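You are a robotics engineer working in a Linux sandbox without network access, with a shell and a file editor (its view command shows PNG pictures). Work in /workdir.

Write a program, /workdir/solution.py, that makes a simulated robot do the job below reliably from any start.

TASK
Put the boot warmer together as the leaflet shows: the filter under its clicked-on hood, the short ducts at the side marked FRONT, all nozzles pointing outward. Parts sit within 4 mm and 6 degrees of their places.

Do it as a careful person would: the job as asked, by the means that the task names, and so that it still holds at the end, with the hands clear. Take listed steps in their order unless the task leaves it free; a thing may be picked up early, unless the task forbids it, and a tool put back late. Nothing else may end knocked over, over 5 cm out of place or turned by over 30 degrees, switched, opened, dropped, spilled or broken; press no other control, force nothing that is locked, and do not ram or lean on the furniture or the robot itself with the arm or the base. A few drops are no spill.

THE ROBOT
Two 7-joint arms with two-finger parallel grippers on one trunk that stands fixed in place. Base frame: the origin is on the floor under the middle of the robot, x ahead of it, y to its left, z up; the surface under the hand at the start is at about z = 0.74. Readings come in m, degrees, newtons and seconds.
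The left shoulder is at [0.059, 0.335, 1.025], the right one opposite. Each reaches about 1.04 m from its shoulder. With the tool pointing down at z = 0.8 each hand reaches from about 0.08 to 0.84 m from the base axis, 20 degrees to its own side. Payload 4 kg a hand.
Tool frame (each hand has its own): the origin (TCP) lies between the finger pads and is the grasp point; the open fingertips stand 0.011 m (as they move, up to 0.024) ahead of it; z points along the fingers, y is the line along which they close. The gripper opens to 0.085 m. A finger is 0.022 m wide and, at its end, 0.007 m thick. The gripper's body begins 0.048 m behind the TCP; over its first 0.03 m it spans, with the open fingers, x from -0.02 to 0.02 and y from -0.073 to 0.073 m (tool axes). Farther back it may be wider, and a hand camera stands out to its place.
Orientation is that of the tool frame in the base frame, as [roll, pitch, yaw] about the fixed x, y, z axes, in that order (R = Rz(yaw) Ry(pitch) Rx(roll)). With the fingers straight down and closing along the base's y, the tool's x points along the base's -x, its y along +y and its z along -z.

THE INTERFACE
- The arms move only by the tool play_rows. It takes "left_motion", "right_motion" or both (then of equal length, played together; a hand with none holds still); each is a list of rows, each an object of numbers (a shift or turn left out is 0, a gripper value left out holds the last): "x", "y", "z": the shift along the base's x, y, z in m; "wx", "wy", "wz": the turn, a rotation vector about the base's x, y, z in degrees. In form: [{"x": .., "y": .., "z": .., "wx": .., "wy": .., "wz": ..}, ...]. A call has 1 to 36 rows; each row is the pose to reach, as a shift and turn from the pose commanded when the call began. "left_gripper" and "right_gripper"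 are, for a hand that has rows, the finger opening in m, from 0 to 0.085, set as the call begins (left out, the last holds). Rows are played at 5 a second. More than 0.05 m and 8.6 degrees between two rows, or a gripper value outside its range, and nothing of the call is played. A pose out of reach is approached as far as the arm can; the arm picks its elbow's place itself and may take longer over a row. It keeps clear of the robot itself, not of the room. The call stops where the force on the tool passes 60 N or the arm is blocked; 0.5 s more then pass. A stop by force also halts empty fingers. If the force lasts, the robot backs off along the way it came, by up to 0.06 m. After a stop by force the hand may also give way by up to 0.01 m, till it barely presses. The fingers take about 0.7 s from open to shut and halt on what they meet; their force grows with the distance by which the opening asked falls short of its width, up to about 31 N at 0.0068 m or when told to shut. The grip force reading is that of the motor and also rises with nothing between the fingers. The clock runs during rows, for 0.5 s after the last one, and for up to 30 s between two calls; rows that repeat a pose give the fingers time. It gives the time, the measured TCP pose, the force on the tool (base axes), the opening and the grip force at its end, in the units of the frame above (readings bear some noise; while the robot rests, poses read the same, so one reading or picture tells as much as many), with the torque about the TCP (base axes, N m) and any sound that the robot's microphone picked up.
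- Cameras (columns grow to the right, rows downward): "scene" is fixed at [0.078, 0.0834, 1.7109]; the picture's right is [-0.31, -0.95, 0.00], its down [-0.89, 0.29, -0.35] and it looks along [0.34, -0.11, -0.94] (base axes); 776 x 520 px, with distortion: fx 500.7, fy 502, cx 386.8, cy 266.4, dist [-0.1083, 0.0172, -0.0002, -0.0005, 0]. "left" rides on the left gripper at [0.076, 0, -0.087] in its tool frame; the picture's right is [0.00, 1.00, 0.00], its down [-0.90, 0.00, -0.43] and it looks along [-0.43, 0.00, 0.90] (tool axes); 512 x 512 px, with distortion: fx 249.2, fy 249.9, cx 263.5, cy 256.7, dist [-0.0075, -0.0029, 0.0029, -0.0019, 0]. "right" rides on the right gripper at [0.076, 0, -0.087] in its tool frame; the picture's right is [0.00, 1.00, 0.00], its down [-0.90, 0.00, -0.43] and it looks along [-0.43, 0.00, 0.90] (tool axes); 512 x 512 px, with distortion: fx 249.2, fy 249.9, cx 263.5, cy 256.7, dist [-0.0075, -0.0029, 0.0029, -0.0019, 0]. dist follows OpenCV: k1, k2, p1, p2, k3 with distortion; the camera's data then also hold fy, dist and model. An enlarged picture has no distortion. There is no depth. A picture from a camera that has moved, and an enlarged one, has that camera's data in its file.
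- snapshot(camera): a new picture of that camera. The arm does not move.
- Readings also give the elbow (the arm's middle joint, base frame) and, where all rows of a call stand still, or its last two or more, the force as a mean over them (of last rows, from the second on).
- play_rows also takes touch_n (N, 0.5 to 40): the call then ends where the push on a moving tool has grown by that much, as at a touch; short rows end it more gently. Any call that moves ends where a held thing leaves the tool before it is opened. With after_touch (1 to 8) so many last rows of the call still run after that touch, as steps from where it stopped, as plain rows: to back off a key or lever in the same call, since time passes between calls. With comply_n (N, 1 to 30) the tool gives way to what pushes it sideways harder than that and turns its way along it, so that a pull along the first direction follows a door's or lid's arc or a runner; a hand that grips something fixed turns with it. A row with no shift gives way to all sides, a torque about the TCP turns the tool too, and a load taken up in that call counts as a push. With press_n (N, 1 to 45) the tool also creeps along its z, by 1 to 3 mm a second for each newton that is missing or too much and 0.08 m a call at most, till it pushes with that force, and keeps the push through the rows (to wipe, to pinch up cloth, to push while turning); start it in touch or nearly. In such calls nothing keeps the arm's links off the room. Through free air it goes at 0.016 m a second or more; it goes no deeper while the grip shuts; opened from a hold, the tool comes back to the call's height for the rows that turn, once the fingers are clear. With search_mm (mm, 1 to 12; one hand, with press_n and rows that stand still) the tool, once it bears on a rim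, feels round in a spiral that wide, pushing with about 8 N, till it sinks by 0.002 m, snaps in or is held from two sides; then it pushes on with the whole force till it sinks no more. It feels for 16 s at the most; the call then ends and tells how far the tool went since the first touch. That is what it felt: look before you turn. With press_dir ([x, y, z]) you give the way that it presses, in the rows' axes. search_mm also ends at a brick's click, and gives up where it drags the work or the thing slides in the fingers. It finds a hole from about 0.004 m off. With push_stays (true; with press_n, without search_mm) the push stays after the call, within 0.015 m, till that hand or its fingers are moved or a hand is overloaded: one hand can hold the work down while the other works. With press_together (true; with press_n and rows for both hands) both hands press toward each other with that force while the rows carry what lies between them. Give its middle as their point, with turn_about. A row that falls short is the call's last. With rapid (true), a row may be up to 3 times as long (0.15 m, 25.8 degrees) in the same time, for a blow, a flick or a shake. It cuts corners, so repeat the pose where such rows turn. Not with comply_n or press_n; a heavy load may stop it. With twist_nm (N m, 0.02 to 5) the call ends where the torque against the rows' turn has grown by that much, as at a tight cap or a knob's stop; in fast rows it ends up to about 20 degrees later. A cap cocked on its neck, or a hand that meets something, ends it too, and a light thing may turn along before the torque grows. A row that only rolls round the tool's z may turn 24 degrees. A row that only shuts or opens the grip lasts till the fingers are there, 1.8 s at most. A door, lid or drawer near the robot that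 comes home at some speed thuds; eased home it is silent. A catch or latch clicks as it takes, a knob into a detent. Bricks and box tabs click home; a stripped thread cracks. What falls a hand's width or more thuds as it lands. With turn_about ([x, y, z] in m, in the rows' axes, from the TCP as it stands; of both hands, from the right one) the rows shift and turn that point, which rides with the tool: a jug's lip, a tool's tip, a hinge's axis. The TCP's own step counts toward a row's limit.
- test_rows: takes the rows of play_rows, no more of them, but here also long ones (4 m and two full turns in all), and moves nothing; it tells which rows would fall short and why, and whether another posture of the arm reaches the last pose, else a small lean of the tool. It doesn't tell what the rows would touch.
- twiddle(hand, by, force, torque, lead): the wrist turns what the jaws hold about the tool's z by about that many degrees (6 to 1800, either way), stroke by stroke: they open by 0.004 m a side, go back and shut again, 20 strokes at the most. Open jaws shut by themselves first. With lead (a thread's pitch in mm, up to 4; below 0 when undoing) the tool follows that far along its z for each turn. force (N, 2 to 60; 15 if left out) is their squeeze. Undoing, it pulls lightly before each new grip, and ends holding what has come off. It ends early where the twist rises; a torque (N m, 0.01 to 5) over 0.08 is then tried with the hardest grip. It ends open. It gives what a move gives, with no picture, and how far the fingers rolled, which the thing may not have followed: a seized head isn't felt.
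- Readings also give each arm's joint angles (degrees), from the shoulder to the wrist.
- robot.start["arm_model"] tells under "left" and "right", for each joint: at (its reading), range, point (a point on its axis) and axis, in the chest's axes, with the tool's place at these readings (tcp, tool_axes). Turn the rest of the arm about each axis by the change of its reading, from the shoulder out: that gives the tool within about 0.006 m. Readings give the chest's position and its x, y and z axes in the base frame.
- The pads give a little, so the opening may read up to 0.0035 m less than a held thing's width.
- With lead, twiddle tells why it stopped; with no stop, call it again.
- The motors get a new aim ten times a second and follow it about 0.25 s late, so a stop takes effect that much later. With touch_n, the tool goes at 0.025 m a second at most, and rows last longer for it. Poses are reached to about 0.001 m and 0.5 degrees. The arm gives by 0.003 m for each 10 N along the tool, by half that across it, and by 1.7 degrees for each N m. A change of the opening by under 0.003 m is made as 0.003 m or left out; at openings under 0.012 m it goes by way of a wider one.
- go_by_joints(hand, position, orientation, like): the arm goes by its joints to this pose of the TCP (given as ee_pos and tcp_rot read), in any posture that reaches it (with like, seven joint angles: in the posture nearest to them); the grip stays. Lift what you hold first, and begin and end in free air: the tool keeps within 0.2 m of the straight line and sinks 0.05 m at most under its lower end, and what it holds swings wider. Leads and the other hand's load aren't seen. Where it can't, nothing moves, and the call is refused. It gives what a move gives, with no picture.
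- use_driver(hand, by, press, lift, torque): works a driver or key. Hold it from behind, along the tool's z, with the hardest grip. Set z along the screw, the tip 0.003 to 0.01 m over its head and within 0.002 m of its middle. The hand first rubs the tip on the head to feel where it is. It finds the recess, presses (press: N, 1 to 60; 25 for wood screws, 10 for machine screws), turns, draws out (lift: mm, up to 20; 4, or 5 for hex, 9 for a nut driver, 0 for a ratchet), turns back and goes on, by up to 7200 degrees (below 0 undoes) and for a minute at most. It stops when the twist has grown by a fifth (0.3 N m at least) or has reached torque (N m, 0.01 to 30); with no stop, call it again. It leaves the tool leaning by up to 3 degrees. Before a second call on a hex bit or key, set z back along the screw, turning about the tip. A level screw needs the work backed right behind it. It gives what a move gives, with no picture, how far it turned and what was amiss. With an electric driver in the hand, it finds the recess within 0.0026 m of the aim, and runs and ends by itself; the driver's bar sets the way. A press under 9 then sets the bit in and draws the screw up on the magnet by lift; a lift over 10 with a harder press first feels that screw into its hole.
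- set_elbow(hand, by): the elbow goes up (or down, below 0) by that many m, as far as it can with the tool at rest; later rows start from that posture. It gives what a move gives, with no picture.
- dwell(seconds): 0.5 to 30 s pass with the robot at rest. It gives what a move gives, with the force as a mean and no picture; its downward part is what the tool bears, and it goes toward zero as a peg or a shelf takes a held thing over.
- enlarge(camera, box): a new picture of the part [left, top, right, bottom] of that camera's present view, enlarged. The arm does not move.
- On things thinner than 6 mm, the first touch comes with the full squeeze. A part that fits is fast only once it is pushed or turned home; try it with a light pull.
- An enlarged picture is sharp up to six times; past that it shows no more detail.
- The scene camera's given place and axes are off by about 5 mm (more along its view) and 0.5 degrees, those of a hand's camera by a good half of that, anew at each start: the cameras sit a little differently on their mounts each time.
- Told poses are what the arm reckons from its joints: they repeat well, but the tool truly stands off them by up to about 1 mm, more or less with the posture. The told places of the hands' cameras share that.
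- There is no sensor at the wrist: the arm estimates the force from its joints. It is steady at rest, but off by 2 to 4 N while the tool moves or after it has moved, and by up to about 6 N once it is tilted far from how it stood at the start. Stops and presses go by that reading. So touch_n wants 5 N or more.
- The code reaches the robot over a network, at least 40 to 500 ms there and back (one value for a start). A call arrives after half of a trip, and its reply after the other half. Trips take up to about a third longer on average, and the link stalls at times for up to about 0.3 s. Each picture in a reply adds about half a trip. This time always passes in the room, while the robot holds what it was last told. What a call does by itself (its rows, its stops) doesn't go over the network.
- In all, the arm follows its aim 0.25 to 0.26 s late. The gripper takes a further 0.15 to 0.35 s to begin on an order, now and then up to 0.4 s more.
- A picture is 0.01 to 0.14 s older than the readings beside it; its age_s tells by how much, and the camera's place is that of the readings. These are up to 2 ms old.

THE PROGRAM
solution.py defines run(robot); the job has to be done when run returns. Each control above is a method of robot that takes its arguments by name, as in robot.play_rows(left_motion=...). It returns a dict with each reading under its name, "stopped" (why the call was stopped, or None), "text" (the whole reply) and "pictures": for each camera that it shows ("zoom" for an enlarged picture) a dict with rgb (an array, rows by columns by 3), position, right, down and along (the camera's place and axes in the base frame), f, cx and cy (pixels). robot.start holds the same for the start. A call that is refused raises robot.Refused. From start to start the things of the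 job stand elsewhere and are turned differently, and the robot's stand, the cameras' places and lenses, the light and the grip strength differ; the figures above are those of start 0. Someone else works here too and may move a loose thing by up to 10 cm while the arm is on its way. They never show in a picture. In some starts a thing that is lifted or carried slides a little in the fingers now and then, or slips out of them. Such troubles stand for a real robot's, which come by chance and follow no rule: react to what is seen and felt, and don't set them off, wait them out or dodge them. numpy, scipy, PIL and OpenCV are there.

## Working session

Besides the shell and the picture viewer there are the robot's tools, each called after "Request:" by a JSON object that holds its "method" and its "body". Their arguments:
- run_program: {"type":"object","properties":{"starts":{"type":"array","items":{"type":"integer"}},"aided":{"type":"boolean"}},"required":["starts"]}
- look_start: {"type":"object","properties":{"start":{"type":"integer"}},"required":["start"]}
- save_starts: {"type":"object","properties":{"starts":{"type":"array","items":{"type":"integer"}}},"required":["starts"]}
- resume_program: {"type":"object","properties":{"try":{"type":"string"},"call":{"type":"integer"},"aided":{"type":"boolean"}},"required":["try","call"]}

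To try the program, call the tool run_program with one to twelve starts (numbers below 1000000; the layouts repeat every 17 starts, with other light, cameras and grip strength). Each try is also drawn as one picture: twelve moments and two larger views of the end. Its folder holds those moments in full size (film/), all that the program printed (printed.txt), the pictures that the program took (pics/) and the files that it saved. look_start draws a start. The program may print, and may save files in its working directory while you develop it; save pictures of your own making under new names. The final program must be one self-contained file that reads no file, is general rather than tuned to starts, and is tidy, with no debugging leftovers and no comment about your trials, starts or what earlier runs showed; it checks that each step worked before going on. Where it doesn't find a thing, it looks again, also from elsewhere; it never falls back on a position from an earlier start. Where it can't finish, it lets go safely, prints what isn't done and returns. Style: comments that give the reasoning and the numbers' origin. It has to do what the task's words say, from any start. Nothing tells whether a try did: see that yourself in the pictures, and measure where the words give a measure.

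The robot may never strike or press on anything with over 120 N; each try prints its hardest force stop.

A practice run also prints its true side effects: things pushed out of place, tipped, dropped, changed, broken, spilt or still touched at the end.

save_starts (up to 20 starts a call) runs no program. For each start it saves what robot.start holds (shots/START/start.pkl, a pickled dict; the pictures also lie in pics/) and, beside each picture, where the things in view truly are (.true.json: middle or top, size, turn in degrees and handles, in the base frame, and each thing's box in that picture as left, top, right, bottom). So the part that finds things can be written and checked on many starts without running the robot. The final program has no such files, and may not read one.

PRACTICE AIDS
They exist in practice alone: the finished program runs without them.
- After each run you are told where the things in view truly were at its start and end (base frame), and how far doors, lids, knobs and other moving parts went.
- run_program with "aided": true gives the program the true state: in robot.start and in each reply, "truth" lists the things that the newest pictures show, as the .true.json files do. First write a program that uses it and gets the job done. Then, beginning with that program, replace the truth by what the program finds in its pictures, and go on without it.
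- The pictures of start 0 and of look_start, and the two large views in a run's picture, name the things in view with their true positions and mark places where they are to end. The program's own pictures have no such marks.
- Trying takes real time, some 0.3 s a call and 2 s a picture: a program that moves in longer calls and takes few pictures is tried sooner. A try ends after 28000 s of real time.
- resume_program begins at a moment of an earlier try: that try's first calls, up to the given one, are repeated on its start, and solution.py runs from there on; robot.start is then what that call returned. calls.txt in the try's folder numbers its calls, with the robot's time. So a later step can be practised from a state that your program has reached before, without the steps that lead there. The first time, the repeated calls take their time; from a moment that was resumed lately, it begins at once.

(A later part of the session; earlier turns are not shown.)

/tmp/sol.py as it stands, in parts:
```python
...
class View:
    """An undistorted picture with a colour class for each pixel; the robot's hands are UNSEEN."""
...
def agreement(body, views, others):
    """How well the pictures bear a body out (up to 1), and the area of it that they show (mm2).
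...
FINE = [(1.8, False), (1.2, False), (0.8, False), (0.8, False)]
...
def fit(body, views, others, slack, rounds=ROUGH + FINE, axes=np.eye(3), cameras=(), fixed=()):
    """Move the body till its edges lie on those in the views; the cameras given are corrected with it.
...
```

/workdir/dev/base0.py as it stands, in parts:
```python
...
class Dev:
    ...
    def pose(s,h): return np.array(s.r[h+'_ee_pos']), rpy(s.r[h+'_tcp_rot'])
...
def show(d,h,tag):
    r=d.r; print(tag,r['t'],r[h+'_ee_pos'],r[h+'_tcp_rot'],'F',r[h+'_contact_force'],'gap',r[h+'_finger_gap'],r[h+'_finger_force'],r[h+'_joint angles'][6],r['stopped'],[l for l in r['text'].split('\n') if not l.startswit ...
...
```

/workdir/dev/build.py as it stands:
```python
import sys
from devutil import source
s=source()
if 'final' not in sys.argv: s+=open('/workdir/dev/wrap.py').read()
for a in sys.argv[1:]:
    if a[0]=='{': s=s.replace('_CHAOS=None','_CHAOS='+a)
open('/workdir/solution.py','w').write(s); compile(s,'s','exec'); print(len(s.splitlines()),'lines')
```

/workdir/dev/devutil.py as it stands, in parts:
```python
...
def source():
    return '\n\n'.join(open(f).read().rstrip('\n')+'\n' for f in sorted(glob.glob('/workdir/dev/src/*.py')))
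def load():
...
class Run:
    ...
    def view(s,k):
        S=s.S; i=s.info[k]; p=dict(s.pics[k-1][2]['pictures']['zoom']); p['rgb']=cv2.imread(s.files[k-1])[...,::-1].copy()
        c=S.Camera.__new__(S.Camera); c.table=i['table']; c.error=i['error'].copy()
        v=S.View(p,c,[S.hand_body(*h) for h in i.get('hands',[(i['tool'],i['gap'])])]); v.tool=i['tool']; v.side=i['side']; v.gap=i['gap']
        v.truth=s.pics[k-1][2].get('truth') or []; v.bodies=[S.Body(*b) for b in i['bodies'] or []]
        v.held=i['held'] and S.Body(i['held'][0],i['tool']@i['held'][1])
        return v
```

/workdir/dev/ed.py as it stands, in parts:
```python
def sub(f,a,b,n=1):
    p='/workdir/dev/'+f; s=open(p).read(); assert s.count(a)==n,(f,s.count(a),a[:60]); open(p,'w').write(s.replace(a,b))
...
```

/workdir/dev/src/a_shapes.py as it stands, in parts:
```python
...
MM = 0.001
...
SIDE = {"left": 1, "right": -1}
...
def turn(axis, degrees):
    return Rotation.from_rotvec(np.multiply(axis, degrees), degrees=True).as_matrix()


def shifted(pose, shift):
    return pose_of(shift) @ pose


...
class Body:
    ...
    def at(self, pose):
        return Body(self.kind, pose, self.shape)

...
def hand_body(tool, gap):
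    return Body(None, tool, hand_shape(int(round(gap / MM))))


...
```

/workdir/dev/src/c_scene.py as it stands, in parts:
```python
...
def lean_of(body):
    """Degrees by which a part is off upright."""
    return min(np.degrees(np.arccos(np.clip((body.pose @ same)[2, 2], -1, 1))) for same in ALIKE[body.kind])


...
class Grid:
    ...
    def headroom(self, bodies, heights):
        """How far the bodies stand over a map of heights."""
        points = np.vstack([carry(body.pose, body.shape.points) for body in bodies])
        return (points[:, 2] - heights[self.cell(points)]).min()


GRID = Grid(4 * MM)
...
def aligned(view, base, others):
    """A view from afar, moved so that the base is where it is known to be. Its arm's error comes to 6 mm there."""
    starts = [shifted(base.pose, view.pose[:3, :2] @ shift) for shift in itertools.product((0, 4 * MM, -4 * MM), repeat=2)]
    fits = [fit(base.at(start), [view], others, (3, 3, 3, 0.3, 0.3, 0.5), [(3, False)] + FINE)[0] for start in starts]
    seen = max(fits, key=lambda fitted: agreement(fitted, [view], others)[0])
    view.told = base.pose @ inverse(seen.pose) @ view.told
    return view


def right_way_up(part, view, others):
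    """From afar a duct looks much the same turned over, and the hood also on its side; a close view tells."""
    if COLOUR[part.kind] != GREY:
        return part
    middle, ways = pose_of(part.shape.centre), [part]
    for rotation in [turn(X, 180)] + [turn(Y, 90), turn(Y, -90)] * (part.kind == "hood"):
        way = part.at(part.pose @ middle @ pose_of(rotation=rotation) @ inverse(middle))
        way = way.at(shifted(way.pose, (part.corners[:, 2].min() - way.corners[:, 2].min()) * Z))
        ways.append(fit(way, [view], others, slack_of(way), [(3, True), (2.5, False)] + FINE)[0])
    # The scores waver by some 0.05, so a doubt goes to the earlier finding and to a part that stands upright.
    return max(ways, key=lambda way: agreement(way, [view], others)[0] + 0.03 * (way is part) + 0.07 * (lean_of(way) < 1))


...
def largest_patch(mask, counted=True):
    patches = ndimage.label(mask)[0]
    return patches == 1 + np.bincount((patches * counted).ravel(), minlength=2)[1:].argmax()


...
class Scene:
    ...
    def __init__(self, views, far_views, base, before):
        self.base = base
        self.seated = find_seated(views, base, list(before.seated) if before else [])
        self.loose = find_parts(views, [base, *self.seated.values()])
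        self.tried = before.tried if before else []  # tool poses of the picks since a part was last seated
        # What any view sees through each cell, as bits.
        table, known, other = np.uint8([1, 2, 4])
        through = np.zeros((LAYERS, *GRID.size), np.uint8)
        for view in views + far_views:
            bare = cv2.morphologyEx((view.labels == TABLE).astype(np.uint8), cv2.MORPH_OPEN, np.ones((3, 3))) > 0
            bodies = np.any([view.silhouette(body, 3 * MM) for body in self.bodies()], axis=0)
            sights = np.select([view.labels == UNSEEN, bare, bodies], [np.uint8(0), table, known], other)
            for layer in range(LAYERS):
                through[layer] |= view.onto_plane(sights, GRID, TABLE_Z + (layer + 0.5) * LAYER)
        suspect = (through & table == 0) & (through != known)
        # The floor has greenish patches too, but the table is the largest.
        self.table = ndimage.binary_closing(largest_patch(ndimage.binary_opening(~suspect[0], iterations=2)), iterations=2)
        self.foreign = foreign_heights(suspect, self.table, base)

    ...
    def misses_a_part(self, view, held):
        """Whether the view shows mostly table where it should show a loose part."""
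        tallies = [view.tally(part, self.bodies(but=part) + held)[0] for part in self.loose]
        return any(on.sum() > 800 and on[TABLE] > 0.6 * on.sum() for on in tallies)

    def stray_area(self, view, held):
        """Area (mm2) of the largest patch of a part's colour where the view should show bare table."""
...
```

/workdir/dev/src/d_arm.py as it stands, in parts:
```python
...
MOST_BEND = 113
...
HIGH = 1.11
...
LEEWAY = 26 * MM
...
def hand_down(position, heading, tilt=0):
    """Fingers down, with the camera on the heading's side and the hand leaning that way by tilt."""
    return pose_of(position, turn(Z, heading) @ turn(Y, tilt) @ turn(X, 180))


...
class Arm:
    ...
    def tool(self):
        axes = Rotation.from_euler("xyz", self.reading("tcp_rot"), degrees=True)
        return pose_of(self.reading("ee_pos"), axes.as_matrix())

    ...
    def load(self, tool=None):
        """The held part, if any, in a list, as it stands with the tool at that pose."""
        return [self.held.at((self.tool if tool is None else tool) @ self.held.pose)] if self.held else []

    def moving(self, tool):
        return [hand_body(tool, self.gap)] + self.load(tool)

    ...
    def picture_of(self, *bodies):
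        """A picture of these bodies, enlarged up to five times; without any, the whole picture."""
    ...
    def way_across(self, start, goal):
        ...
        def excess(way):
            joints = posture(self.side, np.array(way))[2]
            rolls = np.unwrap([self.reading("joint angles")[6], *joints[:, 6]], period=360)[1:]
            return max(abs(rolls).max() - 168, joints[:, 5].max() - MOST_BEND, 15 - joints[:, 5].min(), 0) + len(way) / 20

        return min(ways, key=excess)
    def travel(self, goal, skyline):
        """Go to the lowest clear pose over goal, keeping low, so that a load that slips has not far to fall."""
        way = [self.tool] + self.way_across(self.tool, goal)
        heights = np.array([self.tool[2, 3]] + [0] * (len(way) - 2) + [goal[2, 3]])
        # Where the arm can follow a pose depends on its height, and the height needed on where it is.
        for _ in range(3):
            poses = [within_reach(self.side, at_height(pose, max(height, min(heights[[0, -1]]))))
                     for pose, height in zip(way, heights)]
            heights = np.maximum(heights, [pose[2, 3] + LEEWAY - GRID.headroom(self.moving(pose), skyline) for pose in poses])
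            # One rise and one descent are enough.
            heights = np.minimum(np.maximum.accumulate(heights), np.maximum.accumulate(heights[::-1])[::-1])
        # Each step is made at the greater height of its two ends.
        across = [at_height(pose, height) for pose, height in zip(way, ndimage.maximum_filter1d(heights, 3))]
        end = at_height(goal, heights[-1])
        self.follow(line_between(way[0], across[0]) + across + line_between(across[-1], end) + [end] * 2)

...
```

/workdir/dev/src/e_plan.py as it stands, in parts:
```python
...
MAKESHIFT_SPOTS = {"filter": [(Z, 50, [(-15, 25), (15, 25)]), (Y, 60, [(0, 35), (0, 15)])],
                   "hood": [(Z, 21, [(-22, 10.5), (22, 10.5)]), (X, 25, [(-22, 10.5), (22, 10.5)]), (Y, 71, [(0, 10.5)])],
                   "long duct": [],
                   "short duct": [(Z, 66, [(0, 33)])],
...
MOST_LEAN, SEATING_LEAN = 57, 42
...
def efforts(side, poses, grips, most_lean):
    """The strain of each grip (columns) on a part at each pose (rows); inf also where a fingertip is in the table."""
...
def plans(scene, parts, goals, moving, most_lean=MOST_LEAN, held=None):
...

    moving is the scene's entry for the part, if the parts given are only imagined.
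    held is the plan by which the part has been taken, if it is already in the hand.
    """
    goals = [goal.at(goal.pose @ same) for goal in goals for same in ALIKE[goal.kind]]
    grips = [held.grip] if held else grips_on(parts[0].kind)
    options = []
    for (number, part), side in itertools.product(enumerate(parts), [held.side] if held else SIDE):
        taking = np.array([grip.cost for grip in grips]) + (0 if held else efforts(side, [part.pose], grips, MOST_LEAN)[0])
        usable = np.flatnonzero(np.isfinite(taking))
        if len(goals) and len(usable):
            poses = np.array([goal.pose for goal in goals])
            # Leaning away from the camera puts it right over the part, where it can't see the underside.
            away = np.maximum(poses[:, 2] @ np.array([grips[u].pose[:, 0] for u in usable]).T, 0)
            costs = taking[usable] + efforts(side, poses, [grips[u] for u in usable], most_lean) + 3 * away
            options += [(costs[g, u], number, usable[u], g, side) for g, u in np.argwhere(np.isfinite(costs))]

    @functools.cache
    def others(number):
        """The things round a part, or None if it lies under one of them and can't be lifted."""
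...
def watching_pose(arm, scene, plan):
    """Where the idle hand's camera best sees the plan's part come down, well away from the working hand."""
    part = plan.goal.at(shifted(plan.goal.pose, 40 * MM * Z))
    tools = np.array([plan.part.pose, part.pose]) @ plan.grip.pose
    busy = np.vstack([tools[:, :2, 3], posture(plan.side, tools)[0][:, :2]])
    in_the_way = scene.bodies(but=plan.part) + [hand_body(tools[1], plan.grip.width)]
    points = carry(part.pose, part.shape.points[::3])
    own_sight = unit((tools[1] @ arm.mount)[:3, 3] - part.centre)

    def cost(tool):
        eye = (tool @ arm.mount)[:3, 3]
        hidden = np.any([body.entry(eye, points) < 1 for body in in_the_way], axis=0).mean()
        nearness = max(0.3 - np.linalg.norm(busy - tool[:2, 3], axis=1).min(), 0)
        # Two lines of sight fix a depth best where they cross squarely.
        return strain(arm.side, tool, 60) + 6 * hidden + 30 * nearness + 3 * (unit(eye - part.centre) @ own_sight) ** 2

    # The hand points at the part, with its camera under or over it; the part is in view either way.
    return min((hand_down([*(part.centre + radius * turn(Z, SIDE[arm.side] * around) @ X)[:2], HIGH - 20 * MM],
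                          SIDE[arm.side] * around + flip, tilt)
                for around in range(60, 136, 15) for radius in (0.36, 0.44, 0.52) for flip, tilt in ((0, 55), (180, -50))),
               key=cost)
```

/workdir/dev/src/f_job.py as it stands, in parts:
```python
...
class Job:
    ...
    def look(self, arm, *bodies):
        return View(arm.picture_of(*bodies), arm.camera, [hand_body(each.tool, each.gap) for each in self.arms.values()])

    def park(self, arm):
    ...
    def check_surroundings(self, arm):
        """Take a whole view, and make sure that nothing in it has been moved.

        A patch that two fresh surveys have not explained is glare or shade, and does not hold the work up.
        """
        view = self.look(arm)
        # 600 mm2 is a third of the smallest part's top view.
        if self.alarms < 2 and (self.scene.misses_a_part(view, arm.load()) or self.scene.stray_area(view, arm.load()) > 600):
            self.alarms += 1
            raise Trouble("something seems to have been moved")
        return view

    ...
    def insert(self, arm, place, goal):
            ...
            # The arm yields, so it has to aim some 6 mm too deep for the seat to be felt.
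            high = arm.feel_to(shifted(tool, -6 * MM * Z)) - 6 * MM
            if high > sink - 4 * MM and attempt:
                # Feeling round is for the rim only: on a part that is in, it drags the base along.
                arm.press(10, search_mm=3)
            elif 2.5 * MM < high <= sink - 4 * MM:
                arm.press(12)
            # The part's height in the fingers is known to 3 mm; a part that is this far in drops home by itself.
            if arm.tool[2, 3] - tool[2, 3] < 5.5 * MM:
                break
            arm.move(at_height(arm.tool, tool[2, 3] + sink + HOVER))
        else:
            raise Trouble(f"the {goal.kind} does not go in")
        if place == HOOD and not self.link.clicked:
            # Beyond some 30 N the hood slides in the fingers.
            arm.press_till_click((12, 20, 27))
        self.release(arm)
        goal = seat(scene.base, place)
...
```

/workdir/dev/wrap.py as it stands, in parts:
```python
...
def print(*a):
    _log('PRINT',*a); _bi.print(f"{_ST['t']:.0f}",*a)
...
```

```bash
cd /workdir/dev && python3 - <<'EOF'
import glob,re,numpy as np
v=[]
for f in sorted(glob.glob('/workdir/runs/01[2-7]_*/log.txt')):
    L=open(f).read().split('\n')
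    for a,b in zip(L,L[1:]):
        if '  held' in a and '  feel' in b: v.append(float(b.split('feel')[1].split()[0]))
v=np.array(v); print(len(v),np.histogram(v,[-5,0,1,2,3,4,5,6,7,8,10,12,16,20,30,60]))
EOF
python3 - <<'EOF'
import sys; sys.path.insert(0,'/workdir/dev')
import os; os.chdir('/workdir/dev')
from ed import *
sub('src/c_scene.py','''    starts = [shifted(base.pose, view.pose[:3, :2] @ shift) for shift in itertools.product((0, 4 * MM, -4 * MM), repeat=2)]
    fits = [fit(base.at(start), [view], others, (3, 3, 3, 0.3, 0.3, 0.5), [(3, False)] + FINE)[0] for start in starts]
''','''    shifts = itertools.product((0, 4 * MM, -4 * MM), repeat=2)
    guesses = [base.at(shifted(base.pose, view.pose[:3, :2] @ shift)) for shift in shifts]
    fits = [fit(guess, [view], others, (3, 3, 3, 0.3, 0.3, 0.5), [(3, False)] + FINE)[0] for guess in guesses]
''')
sub('src/c_scene.py','''    return max(ways, key=lambda way: agreement(way, [view], others)[0] + 0.03 * (way is part) + 0.07 * (lean_of(way) < 1))''',
'''    scores = [agreement(way, [view], others)[0] + 0.03 * (way is part) + 0.07 * (lean_of(way) < 1) for way in ways]
    return ways[np.argmax(scores)]''')
sub('src/c_scene.py','''        self.table = ndimage.binary_closing(largest_patch(ndimage.binary_opening(~suspect[0], iterations=2)), iterations=2)
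''','''        green = ndimage.binary_opening(~suspect[0], iterations=2)
        self.table = ndimage.binary_closing(largest_patch(green), iterations=2)
''')
sub('src/d_arm.py','''            return max(abs(rolls).max() - 168, joints[:, 5].max() - MOST_BEND, 15 - joints[:, 5].min(), 0) + len(way) / 20
''','''            bends = joints[:, 5]
            return max(abs(rolls).max() - 168, bends.max() - MOST_BEND, 15 - bends.min(), 0) + len(way) / 20
''')
sub('src/d_arm.py','''            heights = np.maximum(heights, [pose[2, 3] + LEEWAY - GRID.headroom(self.moving(pose), skyline) for pose in poses])
''','''            needed = [pose[2, 3] + LEEWAY - GRID.headroom(self.moving(pose), skyline) for pose in poses]
            heights = np.maximum(heights, needed)
''')
sub('src/e_plan.py','''(X, 25, [(-22, 10.5), (22, 10.5)]), (Y, 71, [(0, 10.5)])],''','''(X, 25, [(-22, 10.5), (22, 10.5)]),
                            (Y, 71, [(0, 10.5)])],''')
sub('src/e_plan.py','''        taking = np.array([grip.cost for grip in grips]) + (0 if held else efforts(side, [part.pose], grips, MOST_LEAN)[0])
''','''        taking = np.array([grip.cost for grip in grips])
        if not held:
            taking += efforts(side, [part.pose], grips, MOST_LEAN)[0]
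''')
sub('src/e_plan.py','''    return min((hand_down([*(part.centre + radius * turn(Z, SIDE[arm.side] * around) @ X)[:2], HIGH - 20 * MM],
                          SIDE[arm.side] * around + flip, tilt)
                for around in range(60, 136, 15) for radius in (0.36, 0.44, 0.52) for flip, tilt in ((0, 55), (180, -50))),
               key=cost)''','''    choices = itertools.product(SIDE[arm.side] * np.arange(60, 136, 15), (0.36, 0.44, 0.52), ((0, 55), (180, -50)))
    return min((hand_down([*(part.centre + radius * turn(Z, around) @ X)[:2], HIGH - 20 * MM], around + flip, tilt)
                for around, radius, (flip, tilt) in choices), key=cost)''')
sub('src/f_job.py','''        return View(arm.picture_of(*bodies), arm.camera, [hand_body(each.tool, each.gap) for each in self.arms.values()])
''','''        hands = [hand_body(each.tool, each.gap) for each in self.arms.values()]
        return View(arm.picture_of(*bodies), arm.camera, hands)
''')
sub('src/f_job.py','''        view = self.look(arm)
        # 600 mm2 is a third of the smallest part's top view.
        if self.alarms < 2 and (self.scene.misses_a_part(view, arm.load()) or self.scene.stray_area(view, arm.load()) > 600):
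''','''        view, load = self.look(arm), arm.load()
        # 600 mm2 is a third of the smallest part's top view.
        if self.alarms < 2 and (self.scene.misses_a_part(view, load) or self.scene.stray_area(view, load) > 600):
''')
sub('src/f_job.py','''            if arm.tool[2, 3] - tool[2, 3] < 5.5 * MM:
''','''            # If no seat at all was felt, the base may have been moved away, which a second look will show.
            if arm.tool[2, 3] - tool[2, 3] < 5.5 * MM and (high > -5 * MM or attempt):
''')
EOF
awk 'length>120{print FILENAME":"FNR": "$0}' src/*.py; python3 build.py; python3 - <<'EOF'
# unused names
import ast,re,collections,sys
sys.path.insert(0,'/workdir/dev')
from devutil import source
s=source(); t=ast.parse(s)
defs=set(); uses=collections.Counter()
for n in ast.walk(t):
    if isinstance(n,(ast.FunctionDef,ast.ClassDef)): defs.add(n.name)
    if isinstance(n,ast.Name): (defs.add(n.id) if isinstance(n.ctx,ast.Store) else uses.update([n.id]))
    if isinstance(n,ast.Attribute): (defs.add(n.attr) if isinstance(n.ctx,ast.Store) else uses.update([n.attr]))
    if isinstance(n,ast.arg): defs.add(n.arg)
    if isinstance(n,ast.alias): defs.add(n.asname or n.name)
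print([d for d in defs if not uses[d]])
for f in ast.walk(t):
    if isinstance(f,ast.FunctionDef):
        st={n.id for n in ast.walk(f) if isinstance(n,ast.Name) and isinstance(n.ctx,ast.Store)}|{a.arg for a in f.args.args}
        ld={n.id for n in ast.walk(f) if isinstance(n,ast.Name) and isinstance(n.ctx,ast.Load)}
        if st-ld-{'_','self'}: print(f.name,st-ld)
EOF
```

```text
296 (array([  0,   0,   0,   0,   0,   0,  83, 140,  33,  16,   1,   0,   1,
        17,   5]), array([-5,  0,  1,  2,  3,  4,  5,  6,  7,  8, 10, 12, 16, 20, 30, 60]))
1930 lines
['run', '__init__', '_']
```

Request:
{"method": "run_program", "body": {"starts": [43,44,45,46,47,48,49,51,55,57], "aided": true}}

```text
start 43: the program ran to its end; ended at 980 s after 420 calls; force stops 0; side effects: none; picture: runs/018_start43/film.png
truly, at the start (base frame, m): boot warmer base middle [0.633, 0.077, 0.768], turned -60.0 degrees; long air duct middle [0.572, 0.269, 0.8], turned -49.0 degrees; orange nozzle middle [0.399, 0.065, 0.784], turned -50.0 degrees; long air duct middle [0.732, -0.048, 0.8], turned -117.0 degrees; orange nozzle middle [0.634, -0.175, 0.784], turned -37.0 degrees; short air duct middle [0.489, 0.231, 0.773], turned -43.0 degrees; orange nozzle middle [0.422, 0.185, 0.784], turned -91.0 degrees; short air duct middle [0.868, -0.099, 0.773], turned -7.0 degrees; orange nozzle middle [0.77, -0.208, 0.784], turned -39.0 degrees; charcoal filter middle [0.467, 0.002, 0.765], turned 16.0 degrees; filter hood middle [0.511, -0.051, 0.75], turned -63.0 degrees; silver stud middle [0.774, -0.337, 0.762], turned -45.0 degrees; red heel stud middle [0.805, -0.368, 0.765], turned -45.0 degrees; short stud block middle [0.805, -0.368, 0.749], turned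 -45.0 degrees
truly, at the end (base frame, m): boot warmer base middle [0.633, 0.077, 0.768], turned -60.0 degrees; long air duct middle [0.701, 0.043, 0.84], turned 120.0 degrees; orange nozzle middle [0.647, 0.159, 0.929], turned 120.0 degrees; long air duct middle [0.637, 0.153, 0.84], turned -60.0 degrees; orange nozzle middle [0.619, -0.005, 0.874], turned -60.0 degrees; short air duct middle [0.629, 0.001, 0.813], turned 120.0 degrees; orange nozzle middle [0.711, 0.049, 0.929], turned 120.0 degrees; short air duct middle [0.564, 0.111, 0.813], turned 120.0 degrees; orange nozzle middle [0.554, 0.106, 0.874], turned -60.0 degrees; charcoal filter middle [0.632, 0.076, 0.787], turned -60.0 degrees; filter hood middle [0.633, 0.077, 0.807], turned -60.0 degrees
978 The boot warmer is put together.

start 44: the program ran to its end; ended at 779 s after 383 calls; force stops 0; side effects: none; picture: runs/018_start44/film.png
truly, at the start (base frame, m): boot warmer base middle [0.468, -0.013, 0.768], turned -101.0 degrees; long air duct middle [0.487, 0.158, 0.8], turned -73.0 degrees; orange nozzle middle [0.397, 0.157, 0.784], turned -75.0 degrees; long air duct middle [0.546, -0.161, 0.8], turned -100.0 degrees; orange nozzle middle [0.44, -0.217, 0.784], turned -87.0 degrees; short air duct middle [0.547, 0.236, 0.773], turned -81.0 degrees; orange nozzle middle [0.367, 0.239, 0.784], turned -133.0 degrees; short air duct middle [0.535, -0.251, 0.773], turned -60.0 degrees; orange nozzle middle [0.266, -0.177, 0.784], turned -65.0 degrees; charcoal filter middle [0.289, 0.114, 0.765], turned 166.0 degrees; filter hood middle [0.32, -0.027, 0.75], turned 50.0 degrees; silver stud middle [0.309, -0.385, 0.762], turned -90.0 degrees; boot warmer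 leaflet middle [0.718, 0.04, 0.873], turned -81.0 degrees; red heel stud middle [0.309, -0.43, 0.765], turned -90.0 degrees; short stud block middle [0.309, -0.43, 0.749], turned -90.0 degrees; yellow toe cleat middle [0.309, -0.475, 0.762], turned -90.0 degrees
truly, at the end (base frame, m): boot warmer base middle [0.468, -0.013, 0.768], turned -101.0 degrees; long air duct middle [0.521, 0.042, 0.84], turned -101.0 degrees; orange nozzle middle [0.403, -0.066, 0.874], turned -101.0 degrees; long air duct middle [0.497, -0.084, 0.84], turned -101.0 degrees; orange nozzle middle [0.508, -0.086, 0.929], turned 79.0 degrees; short air duct middle [0.438, 0.058, 0.813], turned -101.0 degrees; orange nozzle middle [0.533, 0.039, 0.929], turned 79.0 degrees; short air duct middle [0.415, -0.068, 0.813], turned 79.0 degrees; orange nozzle middle [0.427, 0.06, 0.874], turned -101.0 degrees; charcoal filter middle [0.468, -0.013, 0.787], turned -101.0 degrees; filter hood middle [0.468, -0.013, 0.807], turned 79.0 degrees; silver stud middle [0.309, -0.592, 0.762], turned -90.0 degrees; long stud block middle [0.309, -0.66, 0.749], turned -90.0 degrees; yellow toe cleat middle [0.309, -0.475, 0.762], turned -90.0 degrees; red heel stud middle [0.309, -0.43, 0.765], turned -90.0 degrees; short stud block middle [0.309, -0.43, 0.749], turned -90.0 degrees
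778 The boot warmer is put together.

start 45: the program ran to its end; ended at 763 s after 388 calls; force stops 0; side effects: none; picture: runs/018_start45/film.png
truly, at the start (base frame, m): boot warmer base middle [0.611, 0.055, 0.768], turned -47.0 degrees; long air duct middle [0.507, 0.191, 0.8], turned -24.0 degrees; orange nozzle middle [0.415, 0.065, 0.784], turned -96.0 degrees; long air duct middle [0.738, -0.045, 0.8], turned -75.0 degrees; orange nozzle middle [0.698, -0.101, 0.784], turned 36.0 degrees; short air duct middle [0.448, 0.226, 0.773], turned -48.0 degrees; orange nozzle middle [0.395, 0.165, 0.784], turned -60.0 degrees; short air duct middle [0.828, -0.126, 0.773], turned -36.0 degrees; orange nozzle middle [0.751, -0.197, 0.784], turned -86.0 degrees; charcoal filter middle [0.49, -0.052, 0.765], turned -10.0 degrees; filter hood middle [0.632, -0.169, 0.75], turned 15.0 degrees; boot warmer leaflet middle [0.804, 0.204, 0.873], turned -34.0 degrees
truly, at the end (base frame, m): boot warmer base middle [0.611, 0.055, 0.768], turned -47.0 degrees; long air duct middle [0.685, 0.037, 0.84], turned -48.0 degrees; orange nozzle middle [0.607, 0.139, 0.929], turned 133.0 degrees; long air duct middle [0.598, 0.131, 0.84], turned -47.0 degrees; orange nozzle middle [0.615, -0.029, 0.874], turned -47.0 degrees; short air duct middle [0.623, -0.021, 0.813], turned -47.0 degrees; orange nozzle middle [0.694, 0.045, 0.929], turned 132.0 degrees; short air duct middle [0.537, 0.073, 0.813], turned -48.0 degrees; orange nozzle middle [0.528, 0.065, 0.874], turned -48.0 degrees; charcoal filter middle [0.611, 0.055, 0.787], turned 133.0 degrees; filter hood middle [0.611, 0.055, 0.807], turned -47.0 degrees
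762 The boot warmer is put together.

start 46: the program ran to its end; ended at 1872 s after 760 calls; force stops 0; side effects: none; picture: runs/018_start46/film.png
truly, at the start (base frame, m): boot warmer base middle [0.534, 0.125, 0.768], turned -10.0 degrees; long air duct middle [0.552, 0.257, 0.8], turned -78.0 degrees; orange nozzle middle [0.381, 0.271, 0.784], turned -53.0 degrees; long air duct middle [0.62, -0.035, 0.8], turned -117.0 degrees; orange nozzle middle [0.48, -0.071, 0.784], turned -77.0 degrees; short air duct middle [0.448, 0.35, 0.773], turned -128.0 degrees; orange nozzle middle [0.342, 0.361, 0.784], turned -105.0 degrees; short air duct middle [0.587, -0.099, 0.773], turned -111.0 degrees; orange nozzle middle [0.318, -0.101, 0.784], turned 34.0 degrees; charcoal filter middle [0.325, 0.166, 0.765], turned 41.0 degrees; filter hood middle [0.349, 0.092, 0.75], turned -110.0 degrees; silver stud middle [0.359, -0.285, 0.762], turned -90.0 degrees; red heel stud middle [0.359, -0.33, 0.765], turned -90.0 degrees; short stud block middle [0.359, -0.33, 0.749], turned -90.0 degrees
truly, at the end (base frame, m): boot warmer base middle [0.534, 0.125, 0.768], turned -10.0 degrees; long air duct middle [0.605, 0.155, 0.84], turned -10.0 degrees; orange nozzle middle [0.481, 0.189, 0.929], turned 170.0 degrees; long air duct middle [0.479, 0.178, 0.84], turned 170.0 degrees; orange nozzle middle [0.607, 0.167, 0.929], turned 170.0 degrees; short air duct middle [0.59, 0.072, 0.813], turned 170.0 degrees; orange nozzle middle [0.588, 0.061, 0.874], turned -10.0 degrees; short air duct middle [0.464, 0.095, 0.813], turned -10.0 degrees; orange nozzle middle [0.462, 0.083, 0.874], turned -10.0 degrees; charcoal filter middle [0.534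, 0.124, 0.787], turned -10.0 degrees; filter hood middle [0.534, 0.125, 0.807], turned -10.0 degrees; silver stud middle [0.359, -0.492, 0.762], turned -90.0 degrees; long stud block middle [0.359, -0.56, 0.749], turned -90.0 degrees; black riser middle [0.429, -0.77, 0.761], turned -86.0 degrees; yellow toe cleat middle [0.359, -0.375, 0.762], turned -90.0 degrees; dark side brush middle [0.549, -0.805, 0.756], turned -90.0 degrees
418 Looking again: the hood does not sit in its place.
925 Looking again: the long duct does not sit in its place.
1594 Looking again: the nozzle slipped out of the fingers.
1872 The boot warmer is put together.

start 47: the program ran to its end; ended at 786 s after 378 calls; force stops 0; side effects: none; picture: runs/018_start47/film.png
truly, at the start (base frame, m): boot warmer base middle [0.49, -0.009, 0.768], turned -7.0 degrees; long air duct middle [0.474, 0.184, 0.8], turned -38.0 degrees; orange nozzle middle [0.378, 0.138, 0.784], turned -94.0 degrees; long air duct middle [0.484, -0.142, 0.8], turned -58.0 degrees; orange nozzle middle [0.401, -0.186, 0.784], turned -85.0 degrees; short air duct middle [0.547, 0.18, 0.773], turned -70.0 degrees; orange nozzle middle [0.269, 0.144, 0.784], turned -114.0 degrees; short air duct middle [0.496, -0.216, 0.773], turned -90.0 degrees; orange nozzle middle [0.333, -0.279, 0.784], turned -98.0 degrees; charcoal filter middle [0.325, -0.013, 0.765], turned -79.0 degrees; filter hood middle [0.334, -0.111, 0.75], turned -158.0 degrees; silver stud middle [0.309, -0.385, 0.762], turned -90.0 degrees; boot warmer leaflet middle [0.717, -0.074, 0.873], turned -89.0 degrees; red heel stud middle [0.309, -0.43, 0.765], turned -90.0 degrees; short stud block middle [0.309, -0.43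, 0.749], turned -90.0 degrees; yellow toe cleat middle [0.309, -0.475, 0.762], turned -90.0 degrees
truly, at the end (base frame, m): boot warmer base middle [0.49, -0.009, 0.768], turned -7.0 degrees; long air duct middle [0.559, 0.025, 0.84], turned 173.0 degrees; orange nozzle middle [0.56, 0.037, 0.929], turned 172.0 degrees; long air duct middle [0.432, 0.041, 0.84], turned -7.0 degrees; orange nozzle middle [0.547, -0.07, 0.874], turned -7.0 degrees; short air duct middle [0.421, -0.043, 0.813], turned 173.0 degrees; orange nozzle middle [0.434, 0.052, 0.929], turned 173.0 degrees; short air duct middle [0.548, -0.058, 0.813], turned -7.0 degrees; orange nozzle middle [0.419, -0.055, 0.874], turned -7.0 degrees; charcoal filter middle [0.49, -0.008, 0.787], turned -7.0 degrees; filter hood middle [0.49, -0.009, 0.807], turned 173.0 degrees; silver stud middle [0.309, -0.592, 0.762], turned -90.0 degrees; long stud block middle [0.309, -0.66, 0.749], turned -90.0 degrees; yellow toe cleat middle [0.309, -0.475, 0.762], turned -90.0 degrees; red heel stud middle [0.309, -0.43, 0.765], turned -90.0 degrees; short stud block middle [0.309, -0.43, 0.749], turned -90.0 degrees
785 The boot warmer is put together.

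start 48: the program ran to its end; ended at 856 s after 422 calls; force stops 0; side effects: none; picture: runs/018_start48/film.png
truly, at the start (base frame, m): boot warmer base middle [0.596, 0.073, 0.768], turned 134.0 degrees; long air duct middle [0.663, 0.182, 0.8], turned -77.0 degrees; orange nozzle middle [0.448, 0.174, 0.784], turned -76.0 degrees; long air duct middle [0.764, -0.035, 0.8], turned 165.0 degrees; orange nozzle middle [0.693, -0.076, 0.784], turned -147.0 degrees; short air duct middle [0.542, 0.29, 0.773], turned -29.0 degrees; orange nozzle middle [0.343, 0.034, 0.784], turned -27.0 degrees; short air duct middle [0.829, -0.077, 0.773], turned -23.0 degrees; orange nozzle middle [0.557, -0.196, 0.784], turned -83.0 degrees; charcoal filter middle [0.467, -0.111, 0.765], turned -9.0 degrees; filter hood middle [0.468, -0.007, 0.75], turned -61.0 degrees; boot warmer leaflet middle [0.77, 0.29, 0.873], turned -44.0 degrees; short stud block middle [0.805, -0.368, 0.749], turned -45.0 degrees
truly, at the end (base frame, m): boot warmer base middle [0.597, 0.073, 0.768], turned 134.0 degrees; long air duct middle [0.522, 0.09, 0.84], turned 133.0 degrees; orange nozzle middle [0.591, 0.155, 0.874], turned 133.0 degrees; long air duct middle [0.61, -0.003, 0.84], turned 133.0 degrees; orange nozzle middle [0.679, 0.064, 0.874], turned 134.0 degrees; short air duct middle [0.583, 0.148, 0.813], turned -47.0 degrees; orange nozzle middle [0.514, 0.082, 0.929], turned -47.0 degrees; short air duct middle [0.671, 0.056, 0.813], turned 134.0 degrees; orange nozzle middle [0.601, -0.011, 0.929], turned -47.0 degrees; charcoal filter middle [0.596, 0.072, 0.787], turned -47.0 degrees; filter hood middle [0.597, 0.073, 0.807], turned -46.0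 degrees
856 The boot warmer is put together.

start 49: the program ran to its end; ended at 1014 s after 430 calls; force stops 0; side effects: none; picture: runs/018_start49/film.png
truly, at the start (base frame, m): boot warmer base middle [0.493, 0.019, 0.768], turned -98.0 degrees; long air duct middle [0.546, 0.18, 0.8], turned -55.0 degrees; orange nozzle middle [0.397, 0.165, 0.784], turned -88.0 degrees; long air duct middle [0.526, -0.156, 0.8], turned 153.0 degrees; orange nozzle middle [0.331, -0.163, 0.784], turned -35.0 degrees; short air duct middle [0.447, 0.224, 0.773], turned -110.0 degrees; orange nozzle middle [0.277, 0.239, 0.784], turned 40.0 degrees; short air duct middle [0.449, -0.29, 0.773], turned 152.0 degrees; orange nozzle middle [0.315, -0.26, 0.784], turned -101.0 degrees; charcoal filter middle [0.346, 0.079, 0.765], turned 122.0 degrees; filter hood middle [0.34, 0.007, 0.75], turned 106.0 degrees; boot warmer leaflet middle [0.718, 0.047, 0.873], turned -84.0 degrees; silver stud middle [0.309, -0.385, 0.762], turned -90.0 degrees; red heel stud middle [0.309, -0.43, 0.765], turned -90.0 degrees; short stud block middle [0.309, -0.43, 0.749], turned -90.0 degrees; yellow toe cleat middle [0.309, -0.475, 0.762], turned -90.0 degrees
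truly, at the end (base frame, m): boot warmer base middle [0.493, 0.019, 0.768], turned -98.0 degrees; long air duct middle [0.543, 0.077, 0.84], turned -98.0 degrees; orange nozzle middle [0.431, -0.038, 0.874], turned -98.0 degrees; long air duct middle [0.526, -0.05, 0.84], turned 82.0 degrees; orange nozzle middle [0.538, -0.052, 0.929], turned 82.0 degrees; short air duct middle [0.46, 0.088, 0.813], turned -98.0 degrees; orange nozzle middle [0.449, 0.09, 0.874], turned -98.0 degrees; short air duct middle [0.443, -0.039, 0.813], turned -98.0 degrees; orange nozzle middle [0.555, 0.075, 0.929], turned 82.0 degrees; charcoal filter middle [0.493, 0.019, 0.787], turned -98.0 degrees; filter hood middle [0.493, 0.019, 0.807], turned 82.0 degrees; silver stud middle [0.309, -0.593, 0.762], turned -90.0 degrees; long stud block middle [0.309, -0.66, 0.749], turned -90.0 degrees; yellow toe cleat middle [0.309, -0.475, 0.762], turned -90.0 degrees; red heel stud middle [0.309, -0.43, 0.765], turned -90.0 degrees; short stud block middle [0.309, -0.43, 0.749], turned -90.0 degrees
1013 The boot warmer is put together.

start 51: the program ran to its end; ended at 1001 s after 501 calls; force stops 0; side effects: none; picture: runs/018_start51/film.png
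truly, at the start (base frame, m): boot warmer base middle [0.524, 0.057, 0.768], turned -173.0 degrees; long air duct middle [0.55, 0.181, 0.8], turned -88.0 degrees; orange nozzle middle [0.441, 0.187, 0.784], turned -84.0 degrees; long air duct middle [0.518, -0.12, 0.8], turned -124.0 degrees; orange nozzle middle [0.456, -0.111, 0.784], turned -176.0 degrees; short air duct middle [0.56, 0.283, 0.773], turned -102.0 degrees; orange nozzle middle [0.34, 0.197, 0.784], turned -67.0 degrees; short air duct middle [0.61, -0.128, 0.773], turned -94.0 degrees; orange nozzle middle [0.403, -0.194, 0.784], turned -104.0 degrees; charcoal filter middle [0.354, 0.127, 0.765], turned -59.0 degrees; filter hood middle [0.365, -0.034, 0.75], turned -158.0 degrees; silver stud middle [0.359, -0.335, 0.762], turned -90.0 degrees; red heel stud middle [0.359, -0.38, 0.765], turned -90.0 degrees; short stud block middle [0.359, -0.38, 0.749], turned -90.0 degrees; yellow toe cleat middle [0.359, -0.425, 0.762], turned -90.0 degrees
truly, at the end (base frame, m): boot warmer base middle [0.524, 0.057, 0.768], turned -173.0 degrees; long air duct middle [0.592, 0.023, 0.84], turned -173.0 degrees; orange nozzle middle [0.455, 0.103, 0.874], turned -173.0 degrees; long air duct middle [0.465, 0.008, 0.84], turned -173.0 degrees; orange nozzle middle [0.582, 0.118, 0.874], turned -173.0 degrees; short air duct middle [0.456, 0.091, 0.813], turned -173.0 degrees; orange nozzle middle [0.594, 0.011, 0.929], turned 7.0 degrees; short air duct middle [0.583, 0.106, 0.813], turned 7.0 degrees; orange nozzle middle [0.467, -0.004, 0.929], turned 7.0 degrees; charcoal filter middle [0.524, 0.057, 0.787], turned 7.0 degrees; filter hood middle [0.524, 0.057, 0.807], turned -173.0 degrees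; silver stud middle [0.359, -0.542, 0.762], turned -90.0 degrees; long stud block middle [0.359, -0.61, 0.749], turned -90.0 degrees; yellow toe cleat middle [0.359, -0.425, 0.762], turned -90.0 degrees; red heel stud middle [0.359, -0.38, 0.765], turned -90.0 degrees; black riser middle [0.429, -0.82, 0.761], turned -86.0 degrees
249 Looking again: the left hand cannot take up its pose.
395 Looking again: the left hand cannot take up its pose.
1001 The boot warmer is put together.

start 55: the program ran to its end; ended at 739 s after 380 calls; force stops 0; side effects: none; picture: runs/018_start55/film.png
truly, at the start (base frame, m): boot warmer base middle [0.548, -0.091, 0.768], turned 95.0 degrees; long air duct middle [0.575, 0.07, 0.8], turned -53.0 degrees; orange nozzle middle [0.45, 0.089, 0.784], turned 92.0 degrees; long air duct middle [0.603, -0.253, 0.8], turned -124.0 degrees; orange nozzle middle [0.422, -0.284, 0.784], turned 84.0 degrees; short air duct middle [0.541, 0.141, 0.773], turned -66.0 degrees; orange nozzle middle [0.332, 0.08, 0.784], turned -60.0 degrees; short air duct middle [0.589, -0.357, 0.773], turned 140.0 degrees; orange nozzle middle [0.318, -0.286, 0.784], turned -64.0 degrees; charcoal filter middle [0.353, 0.001, 0.765], turned -77.0 degrees; filter hood middle [0.385, -0.108, 0.75], turned -124.0 degrees; silver stud middle [0.359, -0.485, 0.762], turned -90.0 degrees; red heel stud middle [0.359, -0.53, 0.765], turned -90.0 degrees; short stud block middle [0.359, -0.53, 0.749], turned -90.0 degrees; yellow toe cleat middle [0.359, -0.575, 0.762], turned -90.0 degrees; boot warmer leaflet middle [0.769, -0.118, 0.873], turned -85.0 degrees
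truly, at the end (base frame, m): boot warmer base middle [0.548, -0.091, 0.768], turned 95.0 degrees; long air duct middle [0.512, -0.159, 0.84], turned -84.0 degrees; orange nozzle middle [0.5, -0.16, 0.929], turned -84.0 degrees; long air duct middle [0.501, -0.031, 0.84], turned -85.0 degrees; orange nozzle middle [0.596, -0.022, 0.874], turned 95.0 degrees; short air duct middle [0.596, -0.151, 0.813], turned -85.0 degrees; orange nozzle middle [0.489, -0.033, 0.929], turned -84.0 degrees; short air duct middle [0.584, -0.023, 0.813], turned 95.0 degrees; orange nozzle middle [0.608, -0.149, 0.874], turned 95.0 degrees; charcoal filter middle [0.548, -0.091, 0.787], turned -84.0 degrees; filter hood middle [0.548, -0.091, 0.807], turned 96.0 degrees; yellow toe cleat middle [0.359, -0.575, 0.762], turned -90.0 degrees; red heel stud middle [0.359, -0.53, 0.765], turned -90.0 degrees; silver stud middle [0.359, -0.692, 0.762], turned -90.0 degrees; silver stud middle [0.359, -0.485, 0.762], turned -90.0 degrees; short stud block middle [0.359, -0.53, 0.749], turned -90.0 degrees
738 The boot warmer is put together.

start 57: the program ran to its end; ended at 847 s after 370 calls; force stops 0; side effects: none; picture: runs/018_start57/film.png
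truly, at the start (base frame, m): boot warmer base middle [0.519, -0.109, 0.768], turned -86.0 degrees; long air duct middle [0.478, 0.042, 0.8], turned -130.0 degrees; orange nozzle middle [0.38, -0.007, 0.784], turned -113.0 degrees; long air duct middle [0.541, -0.26, 0.8], turned -71.0 degrees; orange nozzle middle [0.421, -0.27, 0.784], turned -77.0 degrees; short air duct middle [0.445, 0.145, 0.773], turned -21.0 degrees; orange nozzle middle [0.348, 0.13, 0.784], turned -113.0 degrees; short air duct middle [0.553, -0.385, 0.773], turned -159.0 degrees; orange nozzle middle [0.323, -0.305, 0.784], turned -121.0 degrees; charcoal filter middle [0.276, 0.047, 0.765], turned -95.0 degrees; filter hood middle [0.258, -0.117, 0.75], turned -71.0 degrees; silver stud middle [0.309, -0.485, 0.762], turned -90.0 degrees; boot warmer leaflet middle [0.74, -0.167, 0.873], turned -94.0 degrees; red heel stud middle [0.309, -0.53, 0.765], turned -90.0 degrees; short stud block middle [0.309, -0.53, 0.749], turned -90.0 degrees
truly, at the end (base frame, m): boot warmer base middle [0.519, -0.109, 0.768], turned -86.0 degrees; long air duct middle [0.556, -0.042, 0.84], turned -85.0 degrees; orange nozzle middle [0.578, -0.169, 0.929], turned 94.0 degrees; long air duct middle [0.566, -0.17, 0.84], turned -86.0 degrees; orange nozzle middle [0.568, -0.041, 0.929], turned 95.0 degrees; short air duct middle [0.473, -0.048, 0.813], turned 95.0 degrees; orange nozzle middle [0.471, -0.177, 0.874], turned -86.0 degrees; short air duct middle [0.482, -0.176, 0.813], turned 94.0 degrees; orange nozzle middle [0.461, -0.049, 0.874], turned -85.0 degrees; charcoal filter middle [0.52, -0.109, 0.787], turned 94.0 degrees; filter hood middle [0.519, -0.109, 0.807], turned 94.0 degrees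; yellow toe cleat middle [0.309, -0.575, 0.762], turned -90.0 degrees; red heel stud middle [0.309, -0.53, 0.765], turned -90.0 degrees; silver stud middle [0.309, -0.692, 0.762], turned -90.0 degrees; silver stud middle [0.309, -0.485, 0.762], turned -90.0 degrees; short stud block middle [0.309, -0.53, 0.749], turned -90.0 degrees
845 The boot warmer is put together.
```

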